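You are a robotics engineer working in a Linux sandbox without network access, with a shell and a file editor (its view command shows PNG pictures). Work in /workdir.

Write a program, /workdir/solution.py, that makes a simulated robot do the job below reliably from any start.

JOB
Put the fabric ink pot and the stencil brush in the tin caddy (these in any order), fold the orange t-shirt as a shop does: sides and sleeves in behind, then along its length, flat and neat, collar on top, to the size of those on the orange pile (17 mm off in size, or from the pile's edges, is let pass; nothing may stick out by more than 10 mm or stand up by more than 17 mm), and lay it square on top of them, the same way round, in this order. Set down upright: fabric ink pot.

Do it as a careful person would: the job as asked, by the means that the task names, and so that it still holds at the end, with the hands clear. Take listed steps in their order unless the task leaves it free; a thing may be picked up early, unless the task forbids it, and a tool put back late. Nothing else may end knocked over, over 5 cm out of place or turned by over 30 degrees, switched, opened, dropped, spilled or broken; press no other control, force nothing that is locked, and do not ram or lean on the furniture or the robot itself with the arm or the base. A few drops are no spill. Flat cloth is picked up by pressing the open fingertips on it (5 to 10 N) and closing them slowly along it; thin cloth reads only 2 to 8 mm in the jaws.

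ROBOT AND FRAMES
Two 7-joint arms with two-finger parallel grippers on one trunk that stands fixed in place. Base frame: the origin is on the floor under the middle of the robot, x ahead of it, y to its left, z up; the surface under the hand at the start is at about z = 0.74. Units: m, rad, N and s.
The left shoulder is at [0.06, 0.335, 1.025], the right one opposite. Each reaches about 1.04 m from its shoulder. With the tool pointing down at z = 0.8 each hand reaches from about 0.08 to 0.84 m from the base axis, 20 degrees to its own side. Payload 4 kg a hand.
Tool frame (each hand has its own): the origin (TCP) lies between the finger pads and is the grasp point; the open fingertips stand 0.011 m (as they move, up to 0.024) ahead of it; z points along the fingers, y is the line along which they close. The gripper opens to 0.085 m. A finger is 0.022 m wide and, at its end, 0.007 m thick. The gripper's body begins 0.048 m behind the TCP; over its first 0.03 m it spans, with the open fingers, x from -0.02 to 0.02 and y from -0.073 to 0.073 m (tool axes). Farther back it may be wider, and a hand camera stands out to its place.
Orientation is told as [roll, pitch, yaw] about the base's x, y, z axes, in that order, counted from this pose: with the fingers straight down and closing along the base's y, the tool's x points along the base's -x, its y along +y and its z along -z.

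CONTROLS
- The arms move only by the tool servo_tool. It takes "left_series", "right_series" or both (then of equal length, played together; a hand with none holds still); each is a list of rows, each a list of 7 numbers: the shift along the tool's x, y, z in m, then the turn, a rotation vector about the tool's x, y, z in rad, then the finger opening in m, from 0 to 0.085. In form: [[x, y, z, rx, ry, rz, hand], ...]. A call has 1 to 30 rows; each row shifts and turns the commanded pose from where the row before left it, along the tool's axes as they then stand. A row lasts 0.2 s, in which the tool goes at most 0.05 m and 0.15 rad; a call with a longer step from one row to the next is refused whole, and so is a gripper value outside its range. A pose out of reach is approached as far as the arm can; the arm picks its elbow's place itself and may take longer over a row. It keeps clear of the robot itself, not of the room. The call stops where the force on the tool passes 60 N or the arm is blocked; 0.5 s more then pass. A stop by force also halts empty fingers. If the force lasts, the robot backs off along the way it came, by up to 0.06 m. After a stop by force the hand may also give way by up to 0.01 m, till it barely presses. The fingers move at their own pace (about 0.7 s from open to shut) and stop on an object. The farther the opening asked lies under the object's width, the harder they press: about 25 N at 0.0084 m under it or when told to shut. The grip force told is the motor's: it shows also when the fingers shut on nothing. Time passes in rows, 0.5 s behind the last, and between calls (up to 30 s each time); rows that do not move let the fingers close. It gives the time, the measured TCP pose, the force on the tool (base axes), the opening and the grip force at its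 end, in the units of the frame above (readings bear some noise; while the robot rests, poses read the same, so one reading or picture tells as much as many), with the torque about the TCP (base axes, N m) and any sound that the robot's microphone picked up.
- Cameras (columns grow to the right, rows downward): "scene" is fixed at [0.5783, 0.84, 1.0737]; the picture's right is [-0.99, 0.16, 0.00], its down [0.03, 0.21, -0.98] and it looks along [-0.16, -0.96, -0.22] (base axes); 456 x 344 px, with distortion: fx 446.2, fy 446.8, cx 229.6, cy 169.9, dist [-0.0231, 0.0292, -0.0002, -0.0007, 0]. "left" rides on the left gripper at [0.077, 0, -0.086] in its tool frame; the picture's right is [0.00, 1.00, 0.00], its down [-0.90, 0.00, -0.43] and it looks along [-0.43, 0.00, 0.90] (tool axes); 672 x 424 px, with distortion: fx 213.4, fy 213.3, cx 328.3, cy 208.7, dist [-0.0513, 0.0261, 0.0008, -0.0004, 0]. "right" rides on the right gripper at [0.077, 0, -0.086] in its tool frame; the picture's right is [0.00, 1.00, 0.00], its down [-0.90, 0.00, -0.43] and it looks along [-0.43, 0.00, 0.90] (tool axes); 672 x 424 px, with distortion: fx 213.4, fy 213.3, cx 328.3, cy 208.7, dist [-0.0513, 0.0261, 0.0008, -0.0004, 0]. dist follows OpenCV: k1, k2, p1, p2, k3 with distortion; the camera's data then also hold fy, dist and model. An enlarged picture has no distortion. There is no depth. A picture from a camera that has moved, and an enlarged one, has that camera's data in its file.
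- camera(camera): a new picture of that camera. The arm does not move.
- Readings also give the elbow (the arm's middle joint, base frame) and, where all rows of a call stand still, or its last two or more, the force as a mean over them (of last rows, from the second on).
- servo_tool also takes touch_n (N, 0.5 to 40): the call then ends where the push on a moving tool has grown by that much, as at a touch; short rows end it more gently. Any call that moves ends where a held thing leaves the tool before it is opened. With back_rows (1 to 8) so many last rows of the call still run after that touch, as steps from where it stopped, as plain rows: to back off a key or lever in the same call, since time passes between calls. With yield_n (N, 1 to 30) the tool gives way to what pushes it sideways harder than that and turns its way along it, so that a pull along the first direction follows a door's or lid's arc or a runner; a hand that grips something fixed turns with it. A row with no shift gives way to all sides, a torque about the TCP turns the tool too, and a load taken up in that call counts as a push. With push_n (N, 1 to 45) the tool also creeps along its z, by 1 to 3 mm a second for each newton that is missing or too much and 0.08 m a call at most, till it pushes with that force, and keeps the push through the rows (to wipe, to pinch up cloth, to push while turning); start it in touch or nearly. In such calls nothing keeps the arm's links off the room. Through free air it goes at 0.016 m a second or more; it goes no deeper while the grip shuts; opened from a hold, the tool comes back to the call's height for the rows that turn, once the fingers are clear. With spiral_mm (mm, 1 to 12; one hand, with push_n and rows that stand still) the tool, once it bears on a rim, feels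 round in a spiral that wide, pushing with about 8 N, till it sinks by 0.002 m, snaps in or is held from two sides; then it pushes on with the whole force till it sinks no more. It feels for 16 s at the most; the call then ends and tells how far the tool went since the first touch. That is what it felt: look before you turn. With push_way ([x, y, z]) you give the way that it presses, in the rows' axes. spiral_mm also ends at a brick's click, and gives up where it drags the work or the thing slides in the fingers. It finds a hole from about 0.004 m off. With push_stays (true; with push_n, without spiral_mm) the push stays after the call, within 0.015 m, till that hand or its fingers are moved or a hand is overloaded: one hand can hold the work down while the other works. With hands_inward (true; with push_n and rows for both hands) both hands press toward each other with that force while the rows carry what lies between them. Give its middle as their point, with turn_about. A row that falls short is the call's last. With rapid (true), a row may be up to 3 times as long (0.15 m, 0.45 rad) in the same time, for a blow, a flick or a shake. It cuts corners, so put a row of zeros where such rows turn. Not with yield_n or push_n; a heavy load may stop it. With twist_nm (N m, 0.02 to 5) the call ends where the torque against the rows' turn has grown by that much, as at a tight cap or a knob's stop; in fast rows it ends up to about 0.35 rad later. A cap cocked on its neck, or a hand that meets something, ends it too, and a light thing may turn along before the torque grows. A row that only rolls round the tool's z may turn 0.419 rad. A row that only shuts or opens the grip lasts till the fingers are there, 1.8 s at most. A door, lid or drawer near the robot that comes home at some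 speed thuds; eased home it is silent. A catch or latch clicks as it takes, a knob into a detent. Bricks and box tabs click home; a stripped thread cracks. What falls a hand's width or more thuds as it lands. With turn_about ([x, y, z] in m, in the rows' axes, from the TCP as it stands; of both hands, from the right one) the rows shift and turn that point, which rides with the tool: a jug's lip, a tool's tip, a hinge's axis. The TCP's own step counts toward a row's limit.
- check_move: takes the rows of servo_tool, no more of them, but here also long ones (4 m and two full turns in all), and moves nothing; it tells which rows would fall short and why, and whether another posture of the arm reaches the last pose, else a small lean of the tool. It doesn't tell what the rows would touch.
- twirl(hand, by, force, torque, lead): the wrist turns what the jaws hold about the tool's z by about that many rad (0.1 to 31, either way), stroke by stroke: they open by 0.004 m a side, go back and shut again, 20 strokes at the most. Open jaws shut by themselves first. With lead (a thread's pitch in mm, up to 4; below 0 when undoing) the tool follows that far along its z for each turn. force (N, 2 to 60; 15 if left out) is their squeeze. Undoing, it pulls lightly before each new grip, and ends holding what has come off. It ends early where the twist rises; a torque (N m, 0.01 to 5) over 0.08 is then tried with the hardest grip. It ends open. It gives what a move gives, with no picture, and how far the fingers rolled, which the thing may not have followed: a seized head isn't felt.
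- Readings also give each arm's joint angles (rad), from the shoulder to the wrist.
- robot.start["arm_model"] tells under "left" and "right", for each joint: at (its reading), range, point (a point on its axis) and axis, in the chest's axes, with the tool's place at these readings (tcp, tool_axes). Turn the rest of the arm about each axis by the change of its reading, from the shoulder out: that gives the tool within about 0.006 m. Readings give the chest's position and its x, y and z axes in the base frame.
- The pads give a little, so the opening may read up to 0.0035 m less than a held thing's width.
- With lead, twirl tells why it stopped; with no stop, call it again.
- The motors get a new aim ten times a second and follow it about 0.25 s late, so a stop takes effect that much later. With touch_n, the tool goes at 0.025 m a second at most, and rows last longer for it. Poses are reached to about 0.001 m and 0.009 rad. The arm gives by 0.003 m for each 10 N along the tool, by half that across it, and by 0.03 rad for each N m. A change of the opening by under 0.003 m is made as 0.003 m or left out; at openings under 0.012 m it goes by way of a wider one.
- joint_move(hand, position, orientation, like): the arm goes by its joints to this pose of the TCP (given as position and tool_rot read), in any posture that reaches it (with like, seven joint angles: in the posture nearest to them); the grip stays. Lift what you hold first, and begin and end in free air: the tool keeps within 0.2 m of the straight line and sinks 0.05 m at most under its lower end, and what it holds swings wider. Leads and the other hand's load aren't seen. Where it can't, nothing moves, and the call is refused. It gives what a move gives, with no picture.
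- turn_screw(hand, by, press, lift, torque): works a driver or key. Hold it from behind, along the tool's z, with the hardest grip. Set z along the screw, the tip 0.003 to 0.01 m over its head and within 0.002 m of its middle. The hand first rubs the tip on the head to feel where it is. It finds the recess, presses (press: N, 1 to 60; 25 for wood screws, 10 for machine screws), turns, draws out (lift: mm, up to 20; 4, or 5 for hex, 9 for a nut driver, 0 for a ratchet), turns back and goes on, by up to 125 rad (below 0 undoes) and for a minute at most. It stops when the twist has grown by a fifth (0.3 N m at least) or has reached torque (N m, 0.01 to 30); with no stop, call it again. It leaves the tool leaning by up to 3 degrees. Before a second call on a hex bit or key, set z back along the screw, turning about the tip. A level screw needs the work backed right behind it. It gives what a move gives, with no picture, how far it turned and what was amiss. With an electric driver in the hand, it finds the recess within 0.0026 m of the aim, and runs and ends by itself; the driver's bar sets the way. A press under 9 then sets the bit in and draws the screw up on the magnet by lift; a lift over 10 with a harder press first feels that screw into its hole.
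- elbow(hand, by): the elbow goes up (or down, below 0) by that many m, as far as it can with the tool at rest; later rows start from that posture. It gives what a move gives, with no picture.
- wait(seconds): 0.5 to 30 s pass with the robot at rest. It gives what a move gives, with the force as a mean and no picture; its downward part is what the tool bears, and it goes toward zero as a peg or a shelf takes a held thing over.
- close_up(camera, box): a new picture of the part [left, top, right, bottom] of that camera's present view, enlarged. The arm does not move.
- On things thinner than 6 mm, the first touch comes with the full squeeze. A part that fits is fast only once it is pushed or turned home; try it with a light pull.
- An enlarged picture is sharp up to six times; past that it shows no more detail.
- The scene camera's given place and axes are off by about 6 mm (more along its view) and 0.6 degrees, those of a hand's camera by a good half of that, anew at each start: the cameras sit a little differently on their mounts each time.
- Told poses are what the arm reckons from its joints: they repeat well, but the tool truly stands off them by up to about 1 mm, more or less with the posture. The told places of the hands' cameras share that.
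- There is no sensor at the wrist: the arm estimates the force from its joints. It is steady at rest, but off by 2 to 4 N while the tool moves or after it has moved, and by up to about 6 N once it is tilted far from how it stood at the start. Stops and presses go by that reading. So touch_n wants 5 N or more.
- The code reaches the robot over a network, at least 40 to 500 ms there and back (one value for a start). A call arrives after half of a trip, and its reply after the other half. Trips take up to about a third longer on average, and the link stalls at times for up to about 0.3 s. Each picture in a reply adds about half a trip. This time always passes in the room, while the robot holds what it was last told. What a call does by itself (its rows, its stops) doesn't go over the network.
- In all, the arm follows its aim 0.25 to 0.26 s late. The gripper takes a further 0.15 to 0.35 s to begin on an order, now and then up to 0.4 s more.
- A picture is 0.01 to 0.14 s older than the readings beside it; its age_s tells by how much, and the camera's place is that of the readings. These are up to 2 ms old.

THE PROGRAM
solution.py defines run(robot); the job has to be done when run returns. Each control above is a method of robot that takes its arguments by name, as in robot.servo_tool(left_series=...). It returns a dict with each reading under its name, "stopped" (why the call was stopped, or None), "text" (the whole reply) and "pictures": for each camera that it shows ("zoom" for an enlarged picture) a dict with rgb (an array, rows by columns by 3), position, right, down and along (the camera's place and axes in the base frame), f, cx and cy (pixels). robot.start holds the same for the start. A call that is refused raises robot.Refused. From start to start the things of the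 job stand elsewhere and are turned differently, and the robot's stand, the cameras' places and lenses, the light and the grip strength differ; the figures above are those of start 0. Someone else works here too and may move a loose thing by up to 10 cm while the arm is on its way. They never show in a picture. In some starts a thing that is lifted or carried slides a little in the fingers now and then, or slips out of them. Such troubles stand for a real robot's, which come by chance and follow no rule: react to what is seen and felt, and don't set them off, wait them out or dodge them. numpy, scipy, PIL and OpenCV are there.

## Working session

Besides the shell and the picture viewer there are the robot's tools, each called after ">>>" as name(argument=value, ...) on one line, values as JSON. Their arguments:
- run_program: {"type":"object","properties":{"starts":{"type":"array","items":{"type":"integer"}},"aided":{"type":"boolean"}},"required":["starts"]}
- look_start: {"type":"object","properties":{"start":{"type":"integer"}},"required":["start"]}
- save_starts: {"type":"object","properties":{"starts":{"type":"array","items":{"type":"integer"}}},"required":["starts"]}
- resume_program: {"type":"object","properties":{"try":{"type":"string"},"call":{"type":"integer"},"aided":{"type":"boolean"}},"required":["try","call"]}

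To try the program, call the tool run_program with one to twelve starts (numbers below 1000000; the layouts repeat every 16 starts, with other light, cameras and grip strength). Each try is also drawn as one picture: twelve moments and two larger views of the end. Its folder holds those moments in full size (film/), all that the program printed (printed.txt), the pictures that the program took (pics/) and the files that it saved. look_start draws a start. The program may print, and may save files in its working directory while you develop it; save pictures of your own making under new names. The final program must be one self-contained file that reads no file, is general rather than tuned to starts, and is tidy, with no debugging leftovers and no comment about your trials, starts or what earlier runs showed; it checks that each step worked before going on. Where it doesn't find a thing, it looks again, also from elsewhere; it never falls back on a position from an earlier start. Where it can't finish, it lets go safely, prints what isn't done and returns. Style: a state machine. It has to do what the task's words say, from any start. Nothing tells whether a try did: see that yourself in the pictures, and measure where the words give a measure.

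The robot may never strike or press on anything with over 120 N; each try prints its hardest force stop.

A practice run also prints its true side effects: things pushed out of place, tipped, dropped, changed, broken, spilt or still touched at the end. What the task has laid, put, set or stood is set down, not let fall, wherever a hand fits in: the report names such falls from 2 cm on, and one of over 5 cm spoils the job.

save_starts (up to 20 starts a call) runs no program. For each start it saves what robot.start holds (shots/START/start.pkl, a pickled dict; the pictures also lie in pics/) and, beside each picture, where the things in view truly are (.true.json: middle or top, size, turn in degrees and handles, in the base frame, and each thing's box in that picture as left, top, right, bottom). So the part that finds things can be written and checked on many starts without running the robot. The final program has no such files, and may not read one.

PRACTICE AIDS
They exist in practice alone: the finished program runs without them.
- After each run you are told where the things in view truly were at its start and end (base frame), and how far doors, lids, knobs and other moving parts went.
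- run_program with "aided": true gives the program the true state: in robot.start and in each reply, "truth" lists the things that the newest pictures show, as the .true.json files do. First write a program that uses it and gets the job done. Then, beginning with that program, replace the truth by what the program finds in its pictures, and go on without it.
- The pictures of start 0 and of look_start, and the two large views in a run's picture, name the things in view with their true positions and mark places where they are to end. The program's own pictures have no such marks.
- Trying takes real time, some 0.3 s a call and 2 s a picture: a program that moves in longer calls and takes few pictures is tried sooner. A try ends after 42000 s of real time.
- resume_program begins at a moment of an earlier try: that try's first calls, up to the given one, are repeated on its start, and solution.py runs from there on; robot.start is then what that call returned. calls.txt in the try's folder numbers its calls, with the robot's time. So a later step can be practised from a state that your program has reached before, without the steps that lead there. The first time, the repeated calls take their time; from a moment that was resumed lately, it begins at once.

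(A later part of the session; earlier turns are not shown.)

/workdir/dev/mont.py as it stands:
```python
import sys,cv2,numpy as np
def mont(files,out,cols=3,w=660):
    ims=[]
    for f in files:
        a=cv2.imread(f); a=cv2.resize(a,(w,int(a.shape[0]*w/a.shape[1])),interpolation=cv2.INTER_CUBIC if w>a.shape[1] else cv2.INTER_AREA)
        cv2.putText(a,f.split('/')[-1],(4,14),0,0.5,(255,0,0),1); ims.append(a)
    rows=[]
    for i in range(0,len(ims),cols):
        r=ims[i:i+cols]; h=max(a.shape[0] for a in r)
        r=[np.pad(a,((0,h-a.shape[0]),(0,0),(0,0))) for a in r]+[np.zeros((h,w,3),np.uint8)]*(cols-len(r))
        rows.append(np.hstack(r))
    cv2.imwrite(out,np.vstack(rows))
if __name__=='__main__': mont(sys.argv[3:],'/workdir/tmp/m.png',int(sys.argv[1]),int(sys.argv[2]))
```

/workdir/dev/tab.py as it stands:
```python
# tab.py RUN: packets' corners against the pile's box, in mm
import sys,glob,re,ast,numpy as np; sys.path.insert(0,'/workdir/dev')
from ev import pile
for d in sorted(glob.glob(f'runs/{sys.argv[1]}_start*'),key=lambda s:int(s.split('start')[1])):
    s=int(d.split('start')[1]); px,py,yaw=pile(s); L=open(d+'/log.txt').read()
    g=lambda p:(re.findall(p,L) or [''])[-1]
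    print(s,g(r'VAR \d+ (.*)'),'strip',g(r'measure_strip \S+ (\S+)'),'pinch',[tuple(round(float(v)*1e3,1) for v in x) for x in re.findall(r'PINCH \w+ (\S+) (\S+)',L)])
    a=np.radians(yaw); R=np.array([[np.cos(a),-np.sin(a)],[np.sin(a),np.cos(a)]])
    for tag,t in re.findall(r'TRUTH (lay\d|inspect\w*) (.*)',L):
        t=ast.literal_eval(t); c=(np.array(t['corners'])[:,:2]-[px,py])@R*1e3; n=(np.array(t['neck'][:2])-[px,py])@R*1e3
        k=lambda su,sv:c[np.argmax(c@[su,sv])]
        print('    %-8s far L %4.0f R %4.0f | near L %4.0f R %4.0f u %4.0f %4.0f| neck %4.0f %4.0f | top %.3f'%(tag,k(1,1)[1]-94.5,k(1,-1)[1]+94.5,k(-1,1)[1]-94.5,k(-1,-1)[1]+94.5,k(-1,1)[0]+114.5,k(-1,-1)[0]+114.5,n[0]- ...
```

>>> run_program(starts=[0,1,2,3,4,5,6,7,9,10,11,13], aided=true)

```text
start 0: the program ran to its end; ended at 269 s after 99 calls; force stops 0; side effects: none; picture: runs/025_start0/film.png
truly, at the start (base frame, m): fabric ink pot middle [0.51, -0.214, 0.766], turned -98.0 degrees; tin caddy top [0.735, -0.365, 0.743], turned -90.0 degrees; stencil brush middle [0.545, 0.254, 0.787], turned -113.0 degrees; orange t-shirt middle [0.646, -0.005, 0.742], its own corners (two of the hem, then the upper outer ends) [[0.415, 0.161, 0.742], [0.415, -0.172, 0.742], [0.761, -0.258, 0.743], [0.761, 0.247, 0.743]], the middle of its top edge [0.849, -0.005, 0.742], 100% lying open; folded orange t-shirt middle [0.536, -0.36, 0.771], turned -89.0 degrees; folded orange t-shirt middle [0.535, -0.368, 0.75], turned -91.0 degrees; tin caddy middle [0.735, -0.365, 0.755], turned -90.0 degrees
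truly, at the end (base frame, m): fabric ink pot middle [0.757, -0.396, 0.77], turned 170.0 degrees; tin caddy top [0.735, -0.365, 0.743], turned -90.0 degrees; stencil brush middle [0.76, -0.326, 0.791], turned -163.0 degrees; orange t-shirt middle [0.524, -0.359, 0.794], its own corners (two of the hem, then the upper outer ends) [[0.611, -0.292, 0.786], [0.61, -0.43, 0.785], [0.587, -0.346, 0.789], [0.582, -0.376, 0.788]], the middle of its top edge [0.644, -0.356, 0.783], 32% lying open; folded orange t-shirt middle [0.536, -0.36, 0.771], turned -89.0 degrees; folded orange t-shirt middle [0.535, -0.368, 0.75], turned -91.0 degrees; tin caddy middle [0.735, -0.365, 0.755], turned -90.0 degrees
inspect: the t-shirt stands out over the pile
Not done: lay it square on the pile.

start 1: the program ran to its end; ended at 275 s after 103 calls; force stops 0; side effects: none; picture: runs/025_start1/film.png
truly, at the start (base frame, m): fabric ink pot middle [0.573, -0.209, 0.766], turned -89.0 degrees; tin caddy top [0.735, -0.365, 0.743], turned -90.0 degrees; stencil brush middle [0.595, 0.273, 0.787], turned -57.0 degrees; orange t-shirt middle [0.646, -0.005, 0.742], its own corners (two of the hem, then the upper outer ends) [[0.415, 0.161, 0.742], [0.415, -0.172, 0.742], [0.761, -0.258, 0.743], [0.761, 0.247, 0.743]], the middle of its top edge [0.849, -0.005, 0.742], 100% lying open; folded orange t-shirt middle [0.536, -0.36, 0.771], turned -89.0 degrees; folded orange t-shirt middle [0.535, -0.368, 0.75], turned -91.0 degrees; checked napkin middle [0.607, 0.469, 0.76], its own corners [[0.706, 0.527, 0.741], [0.653, 0.406, 0.741], [0.652, 0.416, 0.756], [0.493, 0.545, 0.741]], 28% lying open; tin caddy middle [0.735, -0.365, 0.755], turned -90.0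 degrees
truly, at the end (base frame, m): fabric ink pot middle [0.753, -0.394, 0.77], turned 176.0 degrees; tin caddy top [0.735, -0.365, 0.743], turned -90.0 degrees; stencil brush middle [0.758, -0.324, 0.791], turned -106.0 degrees; orange t-shirt middle [0.518, -0.359, 0.796], its own corners (two of the hem, then the upper outer ends) [[0.536, -0.304, 0.783], [0.615, -0.449, 0.786], [0.58, -0.331, 0.803], [0.58, -0.377, 0.795]], the middle of its top edge [0.617, -0.34, 0.783], 28% lying open; folded orange t-shirt middle [0.536, -0.36, 0.771], turned -89.0 degrees; folded orange t-shirt middle [0.535, -0.368, 0.75], turned -91.0 degrees; tin caddy middle [0.735, -0.365, 0.755], turned -90.0 degrees
inspect: the t-shirt stands out over the pile
Not done: lay it square on the pile.

start 2: the program ran to its end; ended at 269 s after 99 calls; force stops 0; side effects: none; picture: runs/025_start2/film.png
truly, at the start (base frame, m): fabric ink pot middle [0.564, -0.206, 0.766], turned -87.0 degrees; tin caddy top [0.735, -0.365, 0.743], turned -90.0 degrees; stencil brush middle [0.5, 0.181, 0.787], turned -96.0 degrees; orange t-shirt middle [0.646, -0.005, 0.742], its own corners (two of the hem, then the upper outer ends) [[0.415, 0.162, 0.742], [0.415, -0.171, 0.742], [0.761, -0.257, 0.743], [0.761, 0.247, 0.743]], the middle of its top edge [0.849, -0.005, 0.742], 100% lying open; folded orange t-shirt middle [0.536, -0.36, 0.771], turned -89.0 degrees; folded orange t-shirt middle [0.535, -0.368, 0.75], turned -91.0 degrees; tin caddy middle [0.735, -0.365, 0.755], turned -90.0 degrees
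truly, at the end (base frame, m): fabric ink pot middle [0.754, -0.397, 0.77], turned -179.0 degrees; tin caddy top [0.735, -0.365, 0.743], turned -90.0 degrees; stencil brush middle [0.758, -0.328, 0.791], turned -146.0 degrees; orange t-shirt middle [0.526, -0.355, 0.793], its own corners (two of the hem, then the upper outer ends) [[0.624, -0.267, 0.784], [0.608, -0.402, 0.786], [0.585, -0.313, 0.799], [0.583, -0.368, 0.787]], the middle of its top edge [0.641, -0.35, 0.783], 31% lying open; folded orange t-shirt middle [0.536, -0.36, 0.771], turned -89.0 degrees; folded orange t-shirt middle [0.535, -0.368, 0.75], turned -91.0 degrees; tin caddy middle [0.735, -0.365, 0.755], turned -90.0 degrees
inspect: the t-shirt stands out over the pile
Not done: lay it square on the pile.

start 3: the program ran to its end; ended at 284 s after 116 calls; force stops 0; side effects: none; picture: runs/025_start3/film.png
truly, at the start (base frame, m): fabric ink pot middle [0.559, -0.208, 0.766], turned -77.0 degrees; tin caddy top [0.735, -0.365, 0.743], turned -90.0 degrees; stencil brush middle [0.562, 0.296, 0.752], turned 133.0 degrees; orange t-shirt middle [0.646, -0.005, 0.742], its own corners (two of the hem, then the upper outer ends) [[0.415, 0.162, 0.742], [0.415, -0.171, 0.742], [0.761, -0.257, 0.743], [0.761, 0.247, 0.743]], the middle of its top edge [0.849, -0.005, 0.742], 100% lying open; folded orange t-shirt middle [0.536, -0.36, 0.771], turned -89.0 degrees; folded orange t-shirt middle [0.535, -0.368, 0.75], turned -91.0 degrees; tin caddy middle [0.735, -0.365, 0.755], turned -90.0 degrees; checked napkin middle [0.607, 0.469, 0.76], its own corners [[0.706, 0.527, 0.741], [0.652, 0.406, 0.741], [0.652, 0.416, 0.756], [0.493, 0.545, 0.741]], 28%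 lying open
truly, at the end (base frame, m): fabric ink pot middle [0.757, -0.4, 0.77], turned -169.0 degrees; tin caddy top [0.735, -0.365, 0.743], turned -90.0 degrees; stencil brush middle [0.737, -0.333, 0.756], turned -51.0 degrees; orange t-shirt middle [0.53, -0.354, 0.793], its own corners (two of the hem, then the upper outer ends) [[0.613, -0.255, 0.778], [0.624, -0.421, 0.786], [0.598, -0.336, 0.794], [0.587, -0.363, 0.787]], the middle of its top edge [0.645, -0.348, 0.783], 32% lying open; folded orange t-shirt middle [0.536, -0.36, 0.771], turned -89.0 degrees; folded orange t-shirt middle [0.535, -0.368, 0.75], turned -91.0 degrees; tin caddy middle [0.735, -0.365, 0.755], turned -90.0 degrees
inspect: the t-shirt stands out over the pile
Not done: lay it square on the pile.

start 4: the program ran to its end; ended at 253 s after 102 calls; force stops 0; side effects: none; picture: runs/025_start4/film.png
truly, at the start (base frame, m): fabric ink pot middle [0.505, -0.214, 0.766], turned -80.0 degrees; tin caddy top [0.735, -0.365, 0.743], turned -90.0 degrees; stencil brush middle [0.465, 0.197, 0.787], turned -119.0 degrees; orange t-shirt middle [0.646, -0.005, 0.742], its own corners (two of the hem, then the upper outer ends) [[0.415, 0.161, 0.742], [0.415, -0.172, 0.742], [0.761, -0.258, 0.743], [0.761, 0.247, 0.743]], the middle of its top edge [0.849, -0.005, 0.742], 100% lying open; folded orange t-shirt middle [0.536, -0.36, 0.771], turned -89.0 degrees; folded orange t-shirt middle [0.535, -0.368, 0.75], turned -91.0 degrees; tin caddy middle [0.735, -0.365, 0.755], turned -90.0 degrees
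truly, at the end (base frame, m): fabric ink pot middle [0.753, -0.398, 0.77], turned -172.0 degrees; tin caddy top [0.735, -0.365, 0.743], turned -90.0 degrees; stencil brush middle [0.758, -0.328, 0.791], turned -172.0 degrees; orange t-shirt middle [0.512, -0.358, 0.796], its own corners (two of the hem, then the upper outer ends) [[0.542, -0.283, 0.786], [0.608, -0.414, 0.788], [0.55, -0.318, 0.793], [0.567, -0.39, 0.789]], the middle of its top edge [0.618, -0.326, 0.783], 28% lying open; folded orange t-shirt middle [0.536, -0.36, 0.771], turned -89.0 degrees; folded orange t-shirt middle [0.535, -0.368, 0.75], turned -91.0 degrees; tin caddy middle [0.735, -0.365, 0.755], turned -90.0 degrees
The job is done.

start 5: the program ran to its end; ended at 253 s after 99 calls; force stops 0; side effects: none; picture: runs/025_start5/film.png
truly, at the start (base frame, m): fabric ink pot middle [0.499, -0.257, 0.766], turned -91.0 degrees; tin caddy top [0.735, -0.415, 0.743], turned -90.0 degrees; stencil brush middle [0.542, 0.18, 0.787], turned -120.0 degrees; orange t-shirt middle [0.646, -0.055, 0.742], its own corners (two of the hem, then the upper outer ends) [[0.415, 0.111, 0.742], [0.415, -0.222, 0.742], [0.761, -0.308, 0.743], [0.761, 0.197, 0.743]], the middle of its top edge [0.849, -0.055, 0.742], 100% lying open; folded orange t-shirt middle [0.536, -0.41, 0.771], turned -89.0 degrees; folded orange t-shirt middle [0.535, -0.418, 0.75], turned -91.0 degrees; tin caddy middle [0.735, -0.415, 0.755], turned -90.0 degrees
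truly, at the end (base frame, m): fabric ink pot middle [0.755, -0.446, 0.77], turned 177.0 degrees; tin caddy top [0.735, -0.415, 0.743], turned -90.0 degrees; stencil brush middle [0.759, -0.377, 0.791], turned -166.0 degrees; orange t-shirt middle [0.529, -0.402, 0.793], its own corners (two of the hem, then the upper outer ends) [[0.622, -0.336, 0.786], [0.618, -0.452, 0.785], [0.583, -0.367, 0.794], [0.584, -0.421, 0.787]], the middle of its top edge [0.648, -0.4, 0.783], 31% lying open; folded orange t-shirt middle [0.536, -0.41, 0.771], turned -89.0 degrees; folded orange t-shirt middle [0.535, -0.418, 0.75], turned -91.0 degrees; tin caddy middle [0.735, -0.415, 0.755], turned -90.0 degrees
inspect: the t-shirt stands out over the pile
Not done: lay it square on the pile.

start 6: the program ran to its end; ended at 286 s after 99 calls; force stops 0; side effects: none; picture: runs/025_start6/film.png
truly, at the start (base frame, m): fabric ink pot middle [0.48, -0.205, 0.766], turned -82.0 degrees; tin caddy top [0.735, -0.365, 0.743], turned -90.0 degrees; stencil brush middle [0.587, 0.258, 0.787], turned -116.0 degrees; orange t-shirt middle [0.646, -0.005, 0.742], its own corners (two of the hem, then the upper outer ends) [[0.415, 0.162, 0.742], [0.415, -0.171, 0.742], [0.761, -0.257, 0.743], [0.761, 0.247, 0.743]], the middle of its top edge [0.849, -0.005, 0.742], 100% lying open; folded orange t-shirt middle [0.536, -0.36, 0.771], turned -89.0 degrees; folded orange t-shirt middle [0.535, -0.368, 0.75], turned -91.0 degrees; tin caddy middle [0.735, -0.365, 0.755], turned -90.0 degrees; checked napkin middle [0.607, 0.469, 0.76], its own corners [[0.706, 0.527, 0.741], [0.652, 0.406, 0.741], [0.652, 0.416, 0.756], [0.493, 0.545, 0.741]], 28% lying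 open
truly, at the end (base frame, m): fabric ink pot middle [0.754, -0.397, 0.77], turned -173.0 degrees; tin caddy top [0.735, -0.365, 0.743], turned -90.0 degrees; stencil brush middle [0.758, -0.327, 0.791], turned -165.0 degrees; orange t-shirt middle [0.53, -0.356, 0.795], its own corners (two of the hem, then the upper outer ends) [[0.578, -0.287, 0.783], [0.616, -0.403, 0.786], [0.587, -0.327, 0.808], [0.594, -0.354, 0.788]], the middle of its top edge [0.638, -0.355, 0.783], 30% lying open; folded orange t-shirt middle [0.536, -0.36, 0.771], turned -89.0 degrees; folded orange t-shirt middle [0.535, -0.368, 0.75], turned -91.0 degrees; tin caddy middle [0.735, -0.365, 0.755], turned -90.0 degrees
inspect: the t-shirt stands out over the pile
Not done: lay it square on the pile.

start 7: the program ran to its end; ended at 257 s after 99 calls; force stops 0; side effects: none; picture: runs/025_start7/film.png
truly, at the start (base frame, m): fabric ink pot middle [0.479, -0.207, 0.766], turned -101.0 degrees; tin caddy top [0.735, -0.365, 0.743], turned -90.0 degrees; stencil brush middle [0.573, 0.186, 0.787], turned -126.0 degrees; orange t-shirt middle [0.646, -0.005, 0.742], its own corners (two of the hem, then the upper outer ends) [[0.415, 0.161, 0.742], [0.415, -0.172, 0.742], [0.761, -0.258, 0.743], [0.761, 0.247, 0.743]], the middle of its top edge [0.849, -0.005, 0.742], 100% lying open; folded orange t-shirt middle [0.536, -0.36, 0.771], turned -89.0 degrees; folded orange t-shirt middle [0.535, -0.368, 0.75], turned -91.0 degrees; tin caddy middle [0.735, -0.365, 0.755], turned -90.0 degrees; checked napkin middle [0.607, 0.469, 0.76], its own corners [[0.706, 0.527, 0.741], [0.653, 0.406, 0.741], [0.652, 0.416, 0.756], [0.493, 0.545, 0.741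]], 28% lying open
truly, at the end (base frame, m): fabric ink pot middle [0.755, -0.397, 0.77], turned 168.0 degrees; tin caddy top [0.735, -0.365, 0.743], turned -90.0 degrees; stencil brush middle [0.759, -0.325, 0.791], turned -172.0 degrees; orange t-shirt middle [0.527, -0.348, 0.791], its own corners (two of the hem, then the upper outer ends) [[0.59, -0.254, 0.75], [0.602, -0.406, 0.786], [0.586, -0.321, 0.788], [0.619, -0.286, 0.785]], the middle of its top edge [0.654, -0.364, 0.783], 34% lying open; folded orange t-shirt middle [0.536, -0.361, 0.771], turned -89.0 degrees; folded orange t-shirt middle [0.535, -0.368, 0.75], turned -91.0 degrees; tin caddy middle [0.735, -0.365, 0.755], turned -90.0 degrees
inspect: the t-shirt stands out over the pile
Not done: lay it square on the pile.

start 9: the program ran to its end; ended at 285 s after 119 calls; force stops 0; side effects: none; picture: runs/025_start9/film.png
truly, at the start (base frame, m): fabric ink pot middle [0.559, -0.206, 0.766], turned -86.0 degrees; tin caddy top [0.735, -0.365, 0.743], turned -90.0 degrees; stencil brush middle [0.61, 0.287, 0.752], turned -83.0 degrees; orange t-shirt middle [0.646, -0.005, 0.742], its own corners (two of the hem, then the upper outer ends) [[0.415, 0.161, 0.742], [0.415, -0.172, 0.742], [0.761, -0.258, 0.743], [0.761, 0.247, 0.743]], the middle of its top edge [0.849, -0.005, 0.742], 100% lying open; folded orange t-shirt middle [0.536, -0.36, 0.771], turned -89.0 degrees; folded orange t-shirt middle [0.535, -0.368, 0.75], turned -91.0 degrees
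truly, at the end (base frame, m): fabric ink pot middle [0.756, -0.405, 0.77], turned 177.0 degrees; tin caddy top [0.735, -0.365, 0.743], turned -90.0 degrees; stencil brush middle [0.735, -0.334, 0.756], turned -51.0 degrees; orange t-shirt middle [0.512, -0.359, 0.798], its own corners (two of the hem, then the upper outer ends) [[0.535, -0.296, 0.786], [0.607, -0.379, 0.79], [0.544, -0.307, 0.8], [0.561, -0.392, 0.792]], the middle of its top edge [0.623, -0.335, 0.783], 27% lying open; folded orange t-shirt middle [0.536, -0.36, 0.771], turned -89.0 degrees; folded orange t-shirt middle [0.535, -0.368, 0.75], turned -91.0 degrees; tin caddy middle [0.735, -0.365, 0.755], turned -90.0 degrees
The job is done.

start 10: the program ran to its end; ended at 285 s after 99 calls; force stops 0; side effects: none; picture: runs/025_start10/film.png
truly, at the start (base frame, m): fabric ink pot middle [0.493, -0.269, 0.766], turned -91.0 degrees; tin caddy top [0.735, -0.415, 0.743], turned -90.0 degrees; stencil brush middle [0.478, 0.168, 0.787], turned -58.0 degrees; orange t-shirt middle [0.646, -0.055, 0.742], its own corners (two of the hem, then the upper outer ends) [[0.415, 0.112, 0.742], [0.415, -0.221, 0.742], [0.761, -0.307, 0.743], [0.761, 0.197, 0.743]], the middle of its top edge [0.849, -0.055, 0.742], 100% lying open; folded orange t-shirt middle [0.536, -0.41, 0.771], turned -89.0 degrees; folded orange t-shirt middle [0.535, -0.418, 0.75], turned -91.0 degrees; tin caddy middle [0.735, -0.415, 0.755], turned -90.0 degrees
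truly, at the end (base frame, m): fabric ink pot middle [0.757, -0.449, 0.77], turned 179.0 degrees; tin caddy top [0.735, -0.415, 0.743], turned -90.0 degrees; stencil brush middle [0.761, -0.38, 0.791], turned -108.0 degrees; orange t-shirt middle [0.528, -0.41, 0.795], its own corners (two of the hem, then the upper outer ends) [[0.583, -0.341, 0.783], [0.619, -0.481, 0.787], [0.586, -0.381, 0.804], [0.588, -0.425, 0.792]], the middle of its top edge [0.634, -0.401, 0.783], 30% lying open; folded orange t-shirt middle [0.536, -0.41, 0.771], turned -89.0 degrees; folded orange t-shirt middle [0.535, -0.418, 0.75], turned -91.0 degrees; tin caddy middle [0.735, -0.415, 0.755], turned -90.0 degrees
inspect: the t-shirt stands out over the pile
Not done: lay it square on the pile.

start 11: the program ran to its end; ended at 246 s after 99 calls; force stops 0; side effects: none; picture: runs/025_start11/film.png
truly, at the start (base frame, m): fabric ink pot middle [0.54, -0.206, 0.766], turned -71.0 degrees; tin caddy top [0.735, -0.365, 0.743], turned -90.0 degrees; stencil brush middle [0.565, 0.238, 0.787], turned -105.0 degrees; orange t-shirt middle [0.646, -0.005, 0.742], its own corners (two of the hem, then the upper outer ends) [[0.415, 0.161, 0.742], [0.415, -0.172, 0.742], [0.761, -0.258, 0.743], [0.761, 0.247, 0.743]], the middle of its top edge [0.849, -0.005, 0.742], 100% lying open; folded orange t-shirt middle [0.536, -0.36, 0.771], turned -89.0 degrees; folded orange t-shirt middle [0.535, -0.368, 0.75], turned -91.0 degrees; tin caddy middle [0.735, -0.365, 0.755], turned -90.0 degrees; checked napkin middle [0.607, 0.469, 0.76], its own corners [[0.706, 0.527, 0.741], [0.653, 0.406, 0.741], [0.652, 0.416, 0.756], [0.493, 0.545, 0.741]], 28%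 lying open
truly, at the end (base frame, m): fabric ink pot middle [0.754, -0.399, 0.77], turned -163.0 degrees; tin caddy top [0.735, -0.365, 0.743], turned -90.0 degrees; stencil brush middle [0.758, -0.327, 0.791], turned -154.0 degrees; orange t-shirt middle [0.522, -0.355, 0.793], its own corners (two of the hem, then the upper outer ends) [[0.609, -0.258, 0.781], [0.614, -0.407, 0.784], [0.583, -0.327, 0.795], [0.6, -0.331, 0.785]], the middle of its top edge [0.636, -0.365, 0.783], 32% lying open; folded orange t-shirt middle [0.536, -0.36, 0.771], turned -89.0 degrees; folded orange t-shirt middle [0.535, -0.368, 0.75], turned -91.0 degrees; tin caddy middle [0.735, -0.365, 0.755], turned -90.0 degrees
inspect: the t-shirt stands out over the pile
Not done: lay it square on the pile.

start 13: the program ran to its end; ended at 281 s after 120 calls; force stops 0; side effects: none; picture: runs/025_start13/film.png
truly, at the start (base frame, m): fabric ink pot middle [0.578, -0.208, 0.766], turned -85.0 degrees; tin caddy top [0.785, -0.365, 0.743], turned -90.0 degrees; stencil brush middle [0.535, 0.266, 0.752], turned -17.0 degrees; orange t-shirt middle [0.696, -0.005, 0.742], its own corners (two of the hem, then the upper outer ends) [[0.465, 0.162, 0.742], [0.465, -0.171, 0.742], [0.811, -0.257, 0.743], [0.811, 0.247, 0.743]], the middle of its top edge [0.899, -0.005, 0.742], 100% lying open; folded orange t-shirt middle [0.586, -0.36, 0.771], turned -89.0 degrees; folded orange t-shirt middle [0.585, -0.368, 0.75], turned -91.0 degrees; checked napkin middle [0.657, 0.469, 0.76], its own corners [[0.756, 0.527, 0.741], [0.702, 0.406, 0.741], [0.702, 0.416, 0.756], [0.543, 0.545, 0.741]], 28% lying open
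truly, at the end (base frame, m): fabric ink pot middle [0.803, -0.403, 0.77], turned 180.0 degrees; tin caddy top [0.785, -0.365, 0.743], turned -90.0 degrees; stencil brush middle [0.785, -0.332, 0.756], turned -52.0 degrees; orange t-shirt middle [0.571, -0.358, 0.796], its own corners (two of the hem, then the upper outer ends) [[0.59, -0.305, 0.783], [0.667, -0.448, 0.787], [0.63, -0.325, 0.811], [0.632, -0.369, 0.792]], the middle of its top edge [0.666, -0.339, 0.783], 29% lying open; folded orange t-shirt middle [0.586, -0.36, 0.771], turned -89.0 degrees; folded orange t-shirt middle [0.585, -0.368, 0.75], turned -91.0 degrees; tin caddy middle [0.785, -0.365, 0.755], turned -90.0 degrees
inspect: the t-shirt stands out over the pile
Not done: lay it square on the pile.
```

```bash
cd /workdir && python3 dev/tab.py 025 && python3 dev/ev.py 025 0
```

```text
0 ('rapid', 0.0, 0.222) strip 0.4374x0.1847 pinch [(4.3, 3.6), (4.3, 4.3), (7.9, 6.8)]
    inspect  far L   17 R  -10 | near L   -2 R    6 u    6   -3| neck   -6    2 | top 0.816
1 ('pivot', 0.0, 0.17) strip 0.4314x0.1814 pinch [(5.1, 4.1), (4.4, 4.8), (6.8, 8.2)]
    inspect  far L  -20 R   -3 | near L   -3 R    5 u    3    2| neck  -33   19 | top 0.831
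2 ('hop', 0.35, 0.222) strip 0.4366x0.1827 pinch [(5.3, 4.1), (4.4, 4.4), (8.0, 8.0)]
    inspect  far L   29 R    2 | near L   -5 R    3 u    3    7| neck   -9    8 | top 0.816
3 ('hop', 0.0, 0.222) strip 0.4350x0.1844 pinch [(4.5, 4.5), (3.5, 4.5), (6.7, 7.2)]
    inspect  far L   29 R   -3 | near L   -4 R   -1 u    9   14| neck   -5   10 | top 0.814
4 ('pivot', 0.0, 0.145) strip 0.4378x0.1810 pinch [(4.8, 4.0), (5.3, 4.0), (7.9, 7.3)]
    inspect  far L   -6 R   14 | near L   -8 R    6 u   -3   -1| neck  -32   33 | top 0.834
5 ('hop', 0.35, 0.222) strip 0.4367x0.1832 pinch [(4.0, 4.0), (4.0, 4.4), (6.8, 6.8)]
    inspect  far L   14 R    2 | near L   -1 R    7 u   10    8| neck   -2    8 | top 0.815
6 ('light', 0.0, 0.195) strip 0.4371x0.1827 pinch [(4.4, 3.6), (4.0, 4.0), (6.0, 6.8)]
    inspect  far L   21 R   -1 | near L   -7 R    8 u    4    7| neck  -12    3 | top 0.820
7 ('hop', 0.0, 0.222) strip 0.4390x0.1765 pinch [(6.0, 5.2), (3.6, 4.7), (8.3, 7.5)]
    inspect  far L   22 R   -9 | near L  -14 R    7 u    2    6| neck    3   -6 | top 0.817
9 ('pivot', 0.0, 0.145) strip 0.4368x0.1838 pinch [(5.1, 3.2), (4.8, 3.5), (7.0, 7.7)]
    inspect  far L  -15 R   21 | near L  -10 R    5 u   -3    3| neck  -27   23 | top 0.839
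10 ('light', 0.0, 0.195) strip 0.4383x0.1857 pinch [(5.9, 4.9), (4.9, 4.9), (4.9, 6.8)]
    inspect  far L   19 R   -8 | near L   -7 R    3 u    9    6| neck  -16    7 | top 0.821
11 ('rapid', 0.0, 0.222) strip 0.4355x0.1748 pinch [(4.0, 4.0), (4.0, 4.4), (7.2, 8.0)]
    inspect  far L   24 R   -9 | near L  -11 R   11 u    3   -3| neck  -15   -7 | top 0.819
13 ('pivot', 0.0, 0.17) strip 0.4321x0.1791 pinch [(4.3, 4.7), (6.6, 4.7), (6.6, 8.2)]
    inspect  far L   18 R    9 | near L   -6 R    5 u    7    4| neck  -34   20 | top 0.825
```

View /workdir/tmp/m.png

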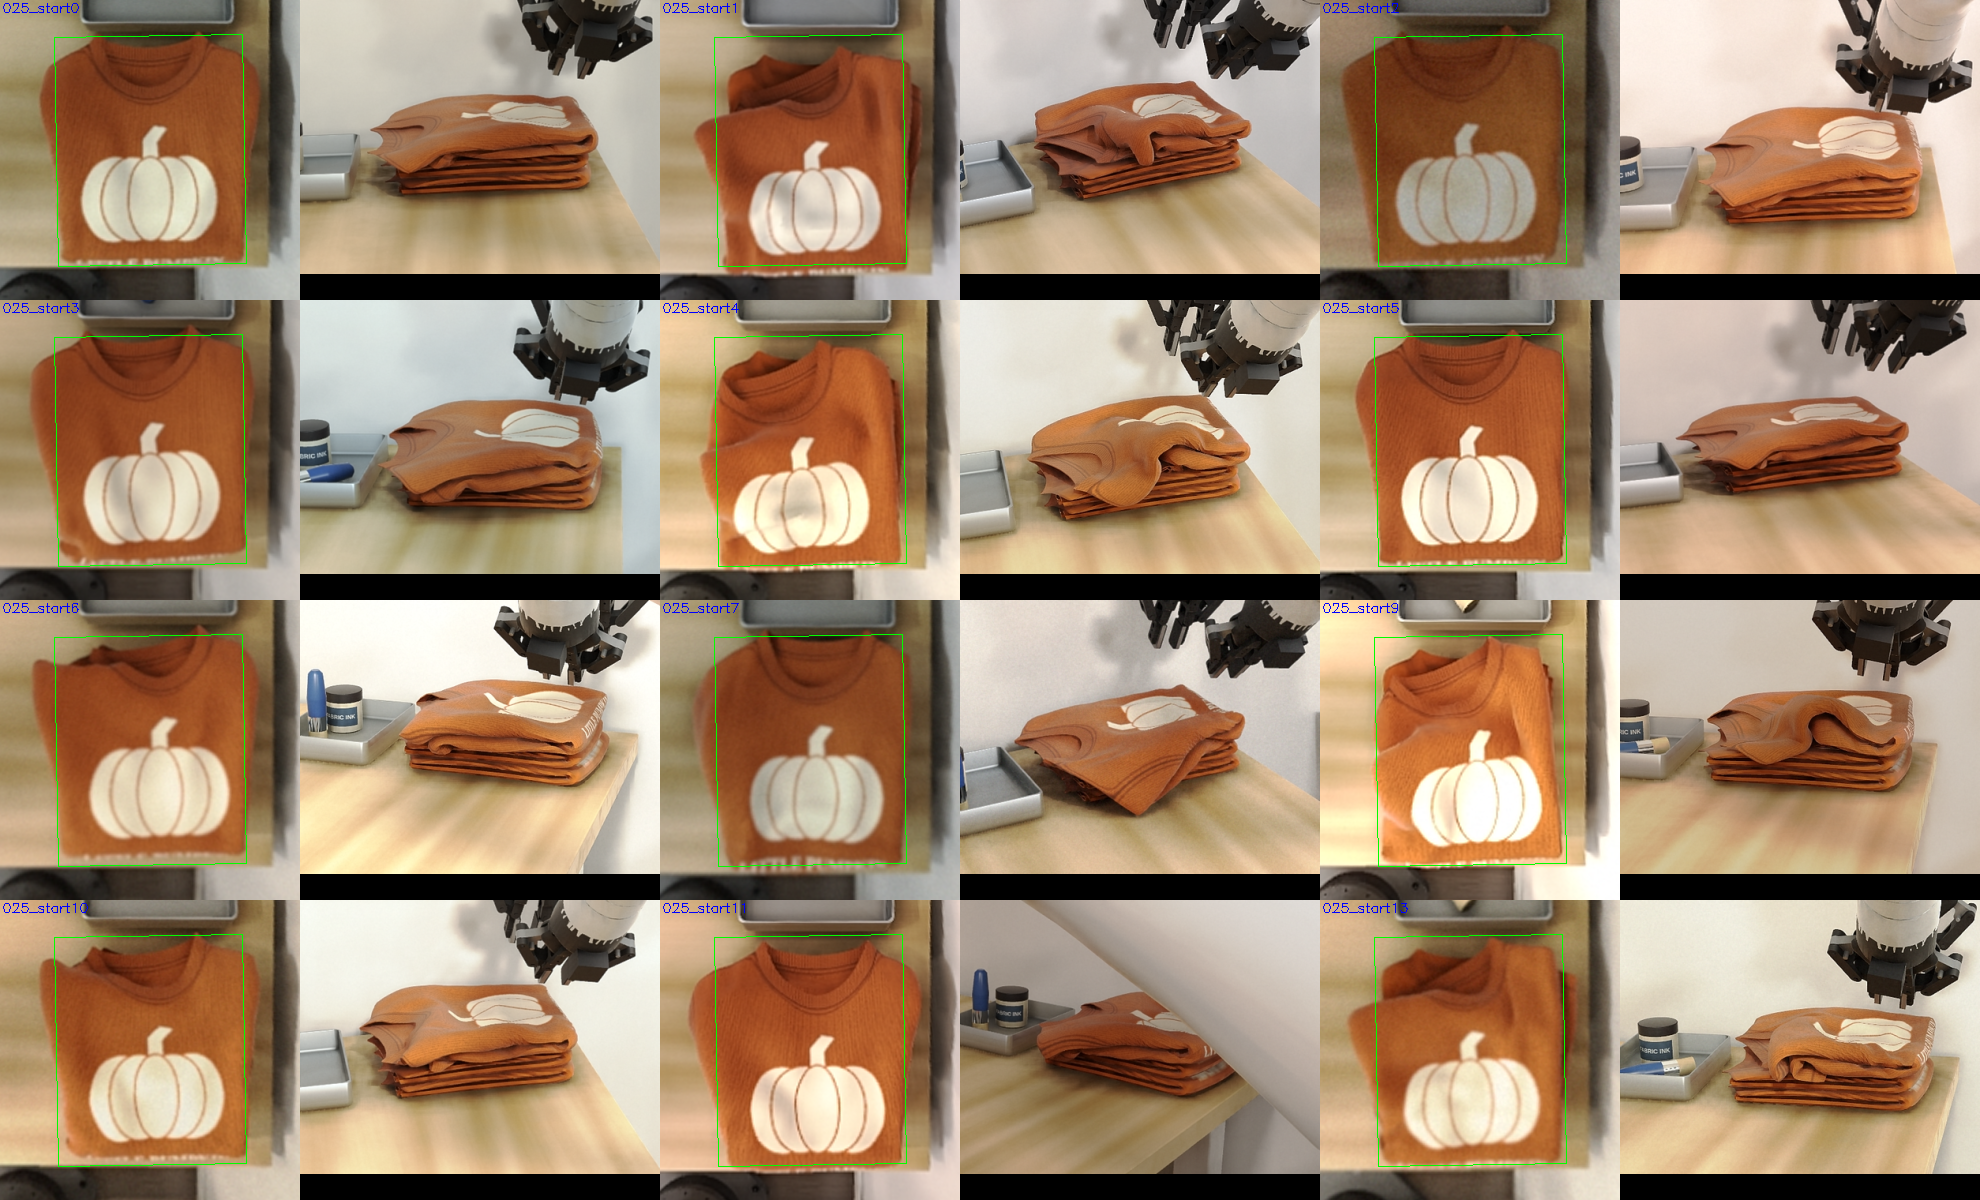

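```bash
cd /workdir
grep -h "TRACK\|^VAR" runs/025_start{0,2,3,5,7,11}/log.txt | cut -c1-260; ls runs/025_start3/pics | tail -12
```

```text
VAR 2 ('rapid', 0.0, 0.222)
    TRACK pinched [[-178, 36, 2], [-173, -54, 1], [114, 50, 5], [110, -66, 1]] [[201, 3, 2]] [[-171, -101, 5], [200, -73, 18], [190, 89, 5], [-173, 93, 6]]
    TRACK climbed [[101, 54, 47], [101, -53, 47], [67, 47, 63], [60, -51, 58]] [[134, 0, 19]] [[132, -85, 30], [129, 89, 21], [-10, 89, 157], [-7, -89, 158]]
VAR 1 ('hop', 0.35, 0.222)
    TRACK pinched [[-193, 51, 2], [-174, -53, 2], [118, 42, 5], [92, -57, 1]] [[196, -2, 2]] [[-165, -110, 16], [188, -100, 8], [211, 52, 2], [-188, 86, 2]]
    TRACK climbed [[114, 70, 40], [96, -53, 48], [70, 57, 62], [55, -38, 56]] [[131, 8, 22]] [[126, -88, 29], [125, 102, 37], [-15, 90, 144], [-10, -85, 157]]
VAR 6 ('hop', 0.0, 0.222)
    TRACK pinched [[-181, 66, 2], [-181, -46, 1], [111, 57, 10], [115, -60, 1]] [[200, 9, 2]] [[-177, -97, 11], [200, -76, 17], [184, 96, 11], [-173, 107, 10]]
    TRACK climbed [[109, 80, 38], [112, -47, 46], [73, 54, 59], [71, -41, 56]] [[133, 5, 17]] [[139, -81, 35], [127, 103, 31], [-13, 93, 139], [-9, -88, 148]]
VAR 7 ('hop', 0.35, 0.222)
    TRACK pinched [[-187, 48, 2], [-179, -39, 2], [118, 47, 5], [112, -66, 1]] [[199, 5, 2]] [[-174, -97, 5], [191, -92, 14], [215, 58, 5], [-180, 94, 6]]
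    TRACK climbed [[117, 50, 42], [111, -42, 46], [75, 47, 63], [71, -46, 59]] [[134, -2, 17]] [[144, -63, 20], [139, 87, 26], [-8, 94, 138], [-8, -89, 156]]
VAR 0 ('hop', 0.0, 0.222)
    TRACK pinched [[-169, 48, 2], [-172, -31, 1], [114, 62, 5], [119, -65, 1]] [[206, 7, 2]] [[-172, -88, 8], [197, -78, 3], [189, 94, 6], [-156, 104, 9]]
    TRACK climbed [[88, 81, 44], [92, -26, 48], [64, 60, 57], [90, -24, 50]] [[135, -7, 15]] [[134, -79, 19], [119, 109, 17], [-18, 88, 133], [-10, -80, 158]]
VAR 8 ('rapid', 0.0, 0.222)
    TRACK pinched [[-183, 52, 2], [-179, -45, 2], [106, 56, 7], [105, -72, 1]] [[193, -6, 2]] [[-170, -106, 15], [184, -91, 15], [185, 71, 14], [-176, 94, 8]]
    TRACK climbed [[98, 62, 47], [103, -43, 45], [60, 58, 63], [68, -28, 48]] [[131, -4, 33]] [[118, -89, 35], [122, 103, 43], [-17, 92, 141], [-8, -87, 154]]
133_scene.json
133_scene.png
134_zoom.json
134_zoom.png
135_left.json
135_left.png
137_zoom.json
137_zoom.png
141_zoom.json
141_zoom.png
145_right.json
145_right.png
```

```bash
cd /workdir && python3 dev/mont.py 3 620 runs/025_start3/pics/13[45]_*.png $(ls runs/025_start5/pics/*zoom.png | tail -3 | head -1) $(ls runs/025_start5/pics/*left.png | tail -1) $(ls runs/025_start0/pics/*zoom.png | tail -3 | head -1) $(ls runs/025_start0/pics/*left.png | tail -1)
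```

```text
(no output)
```

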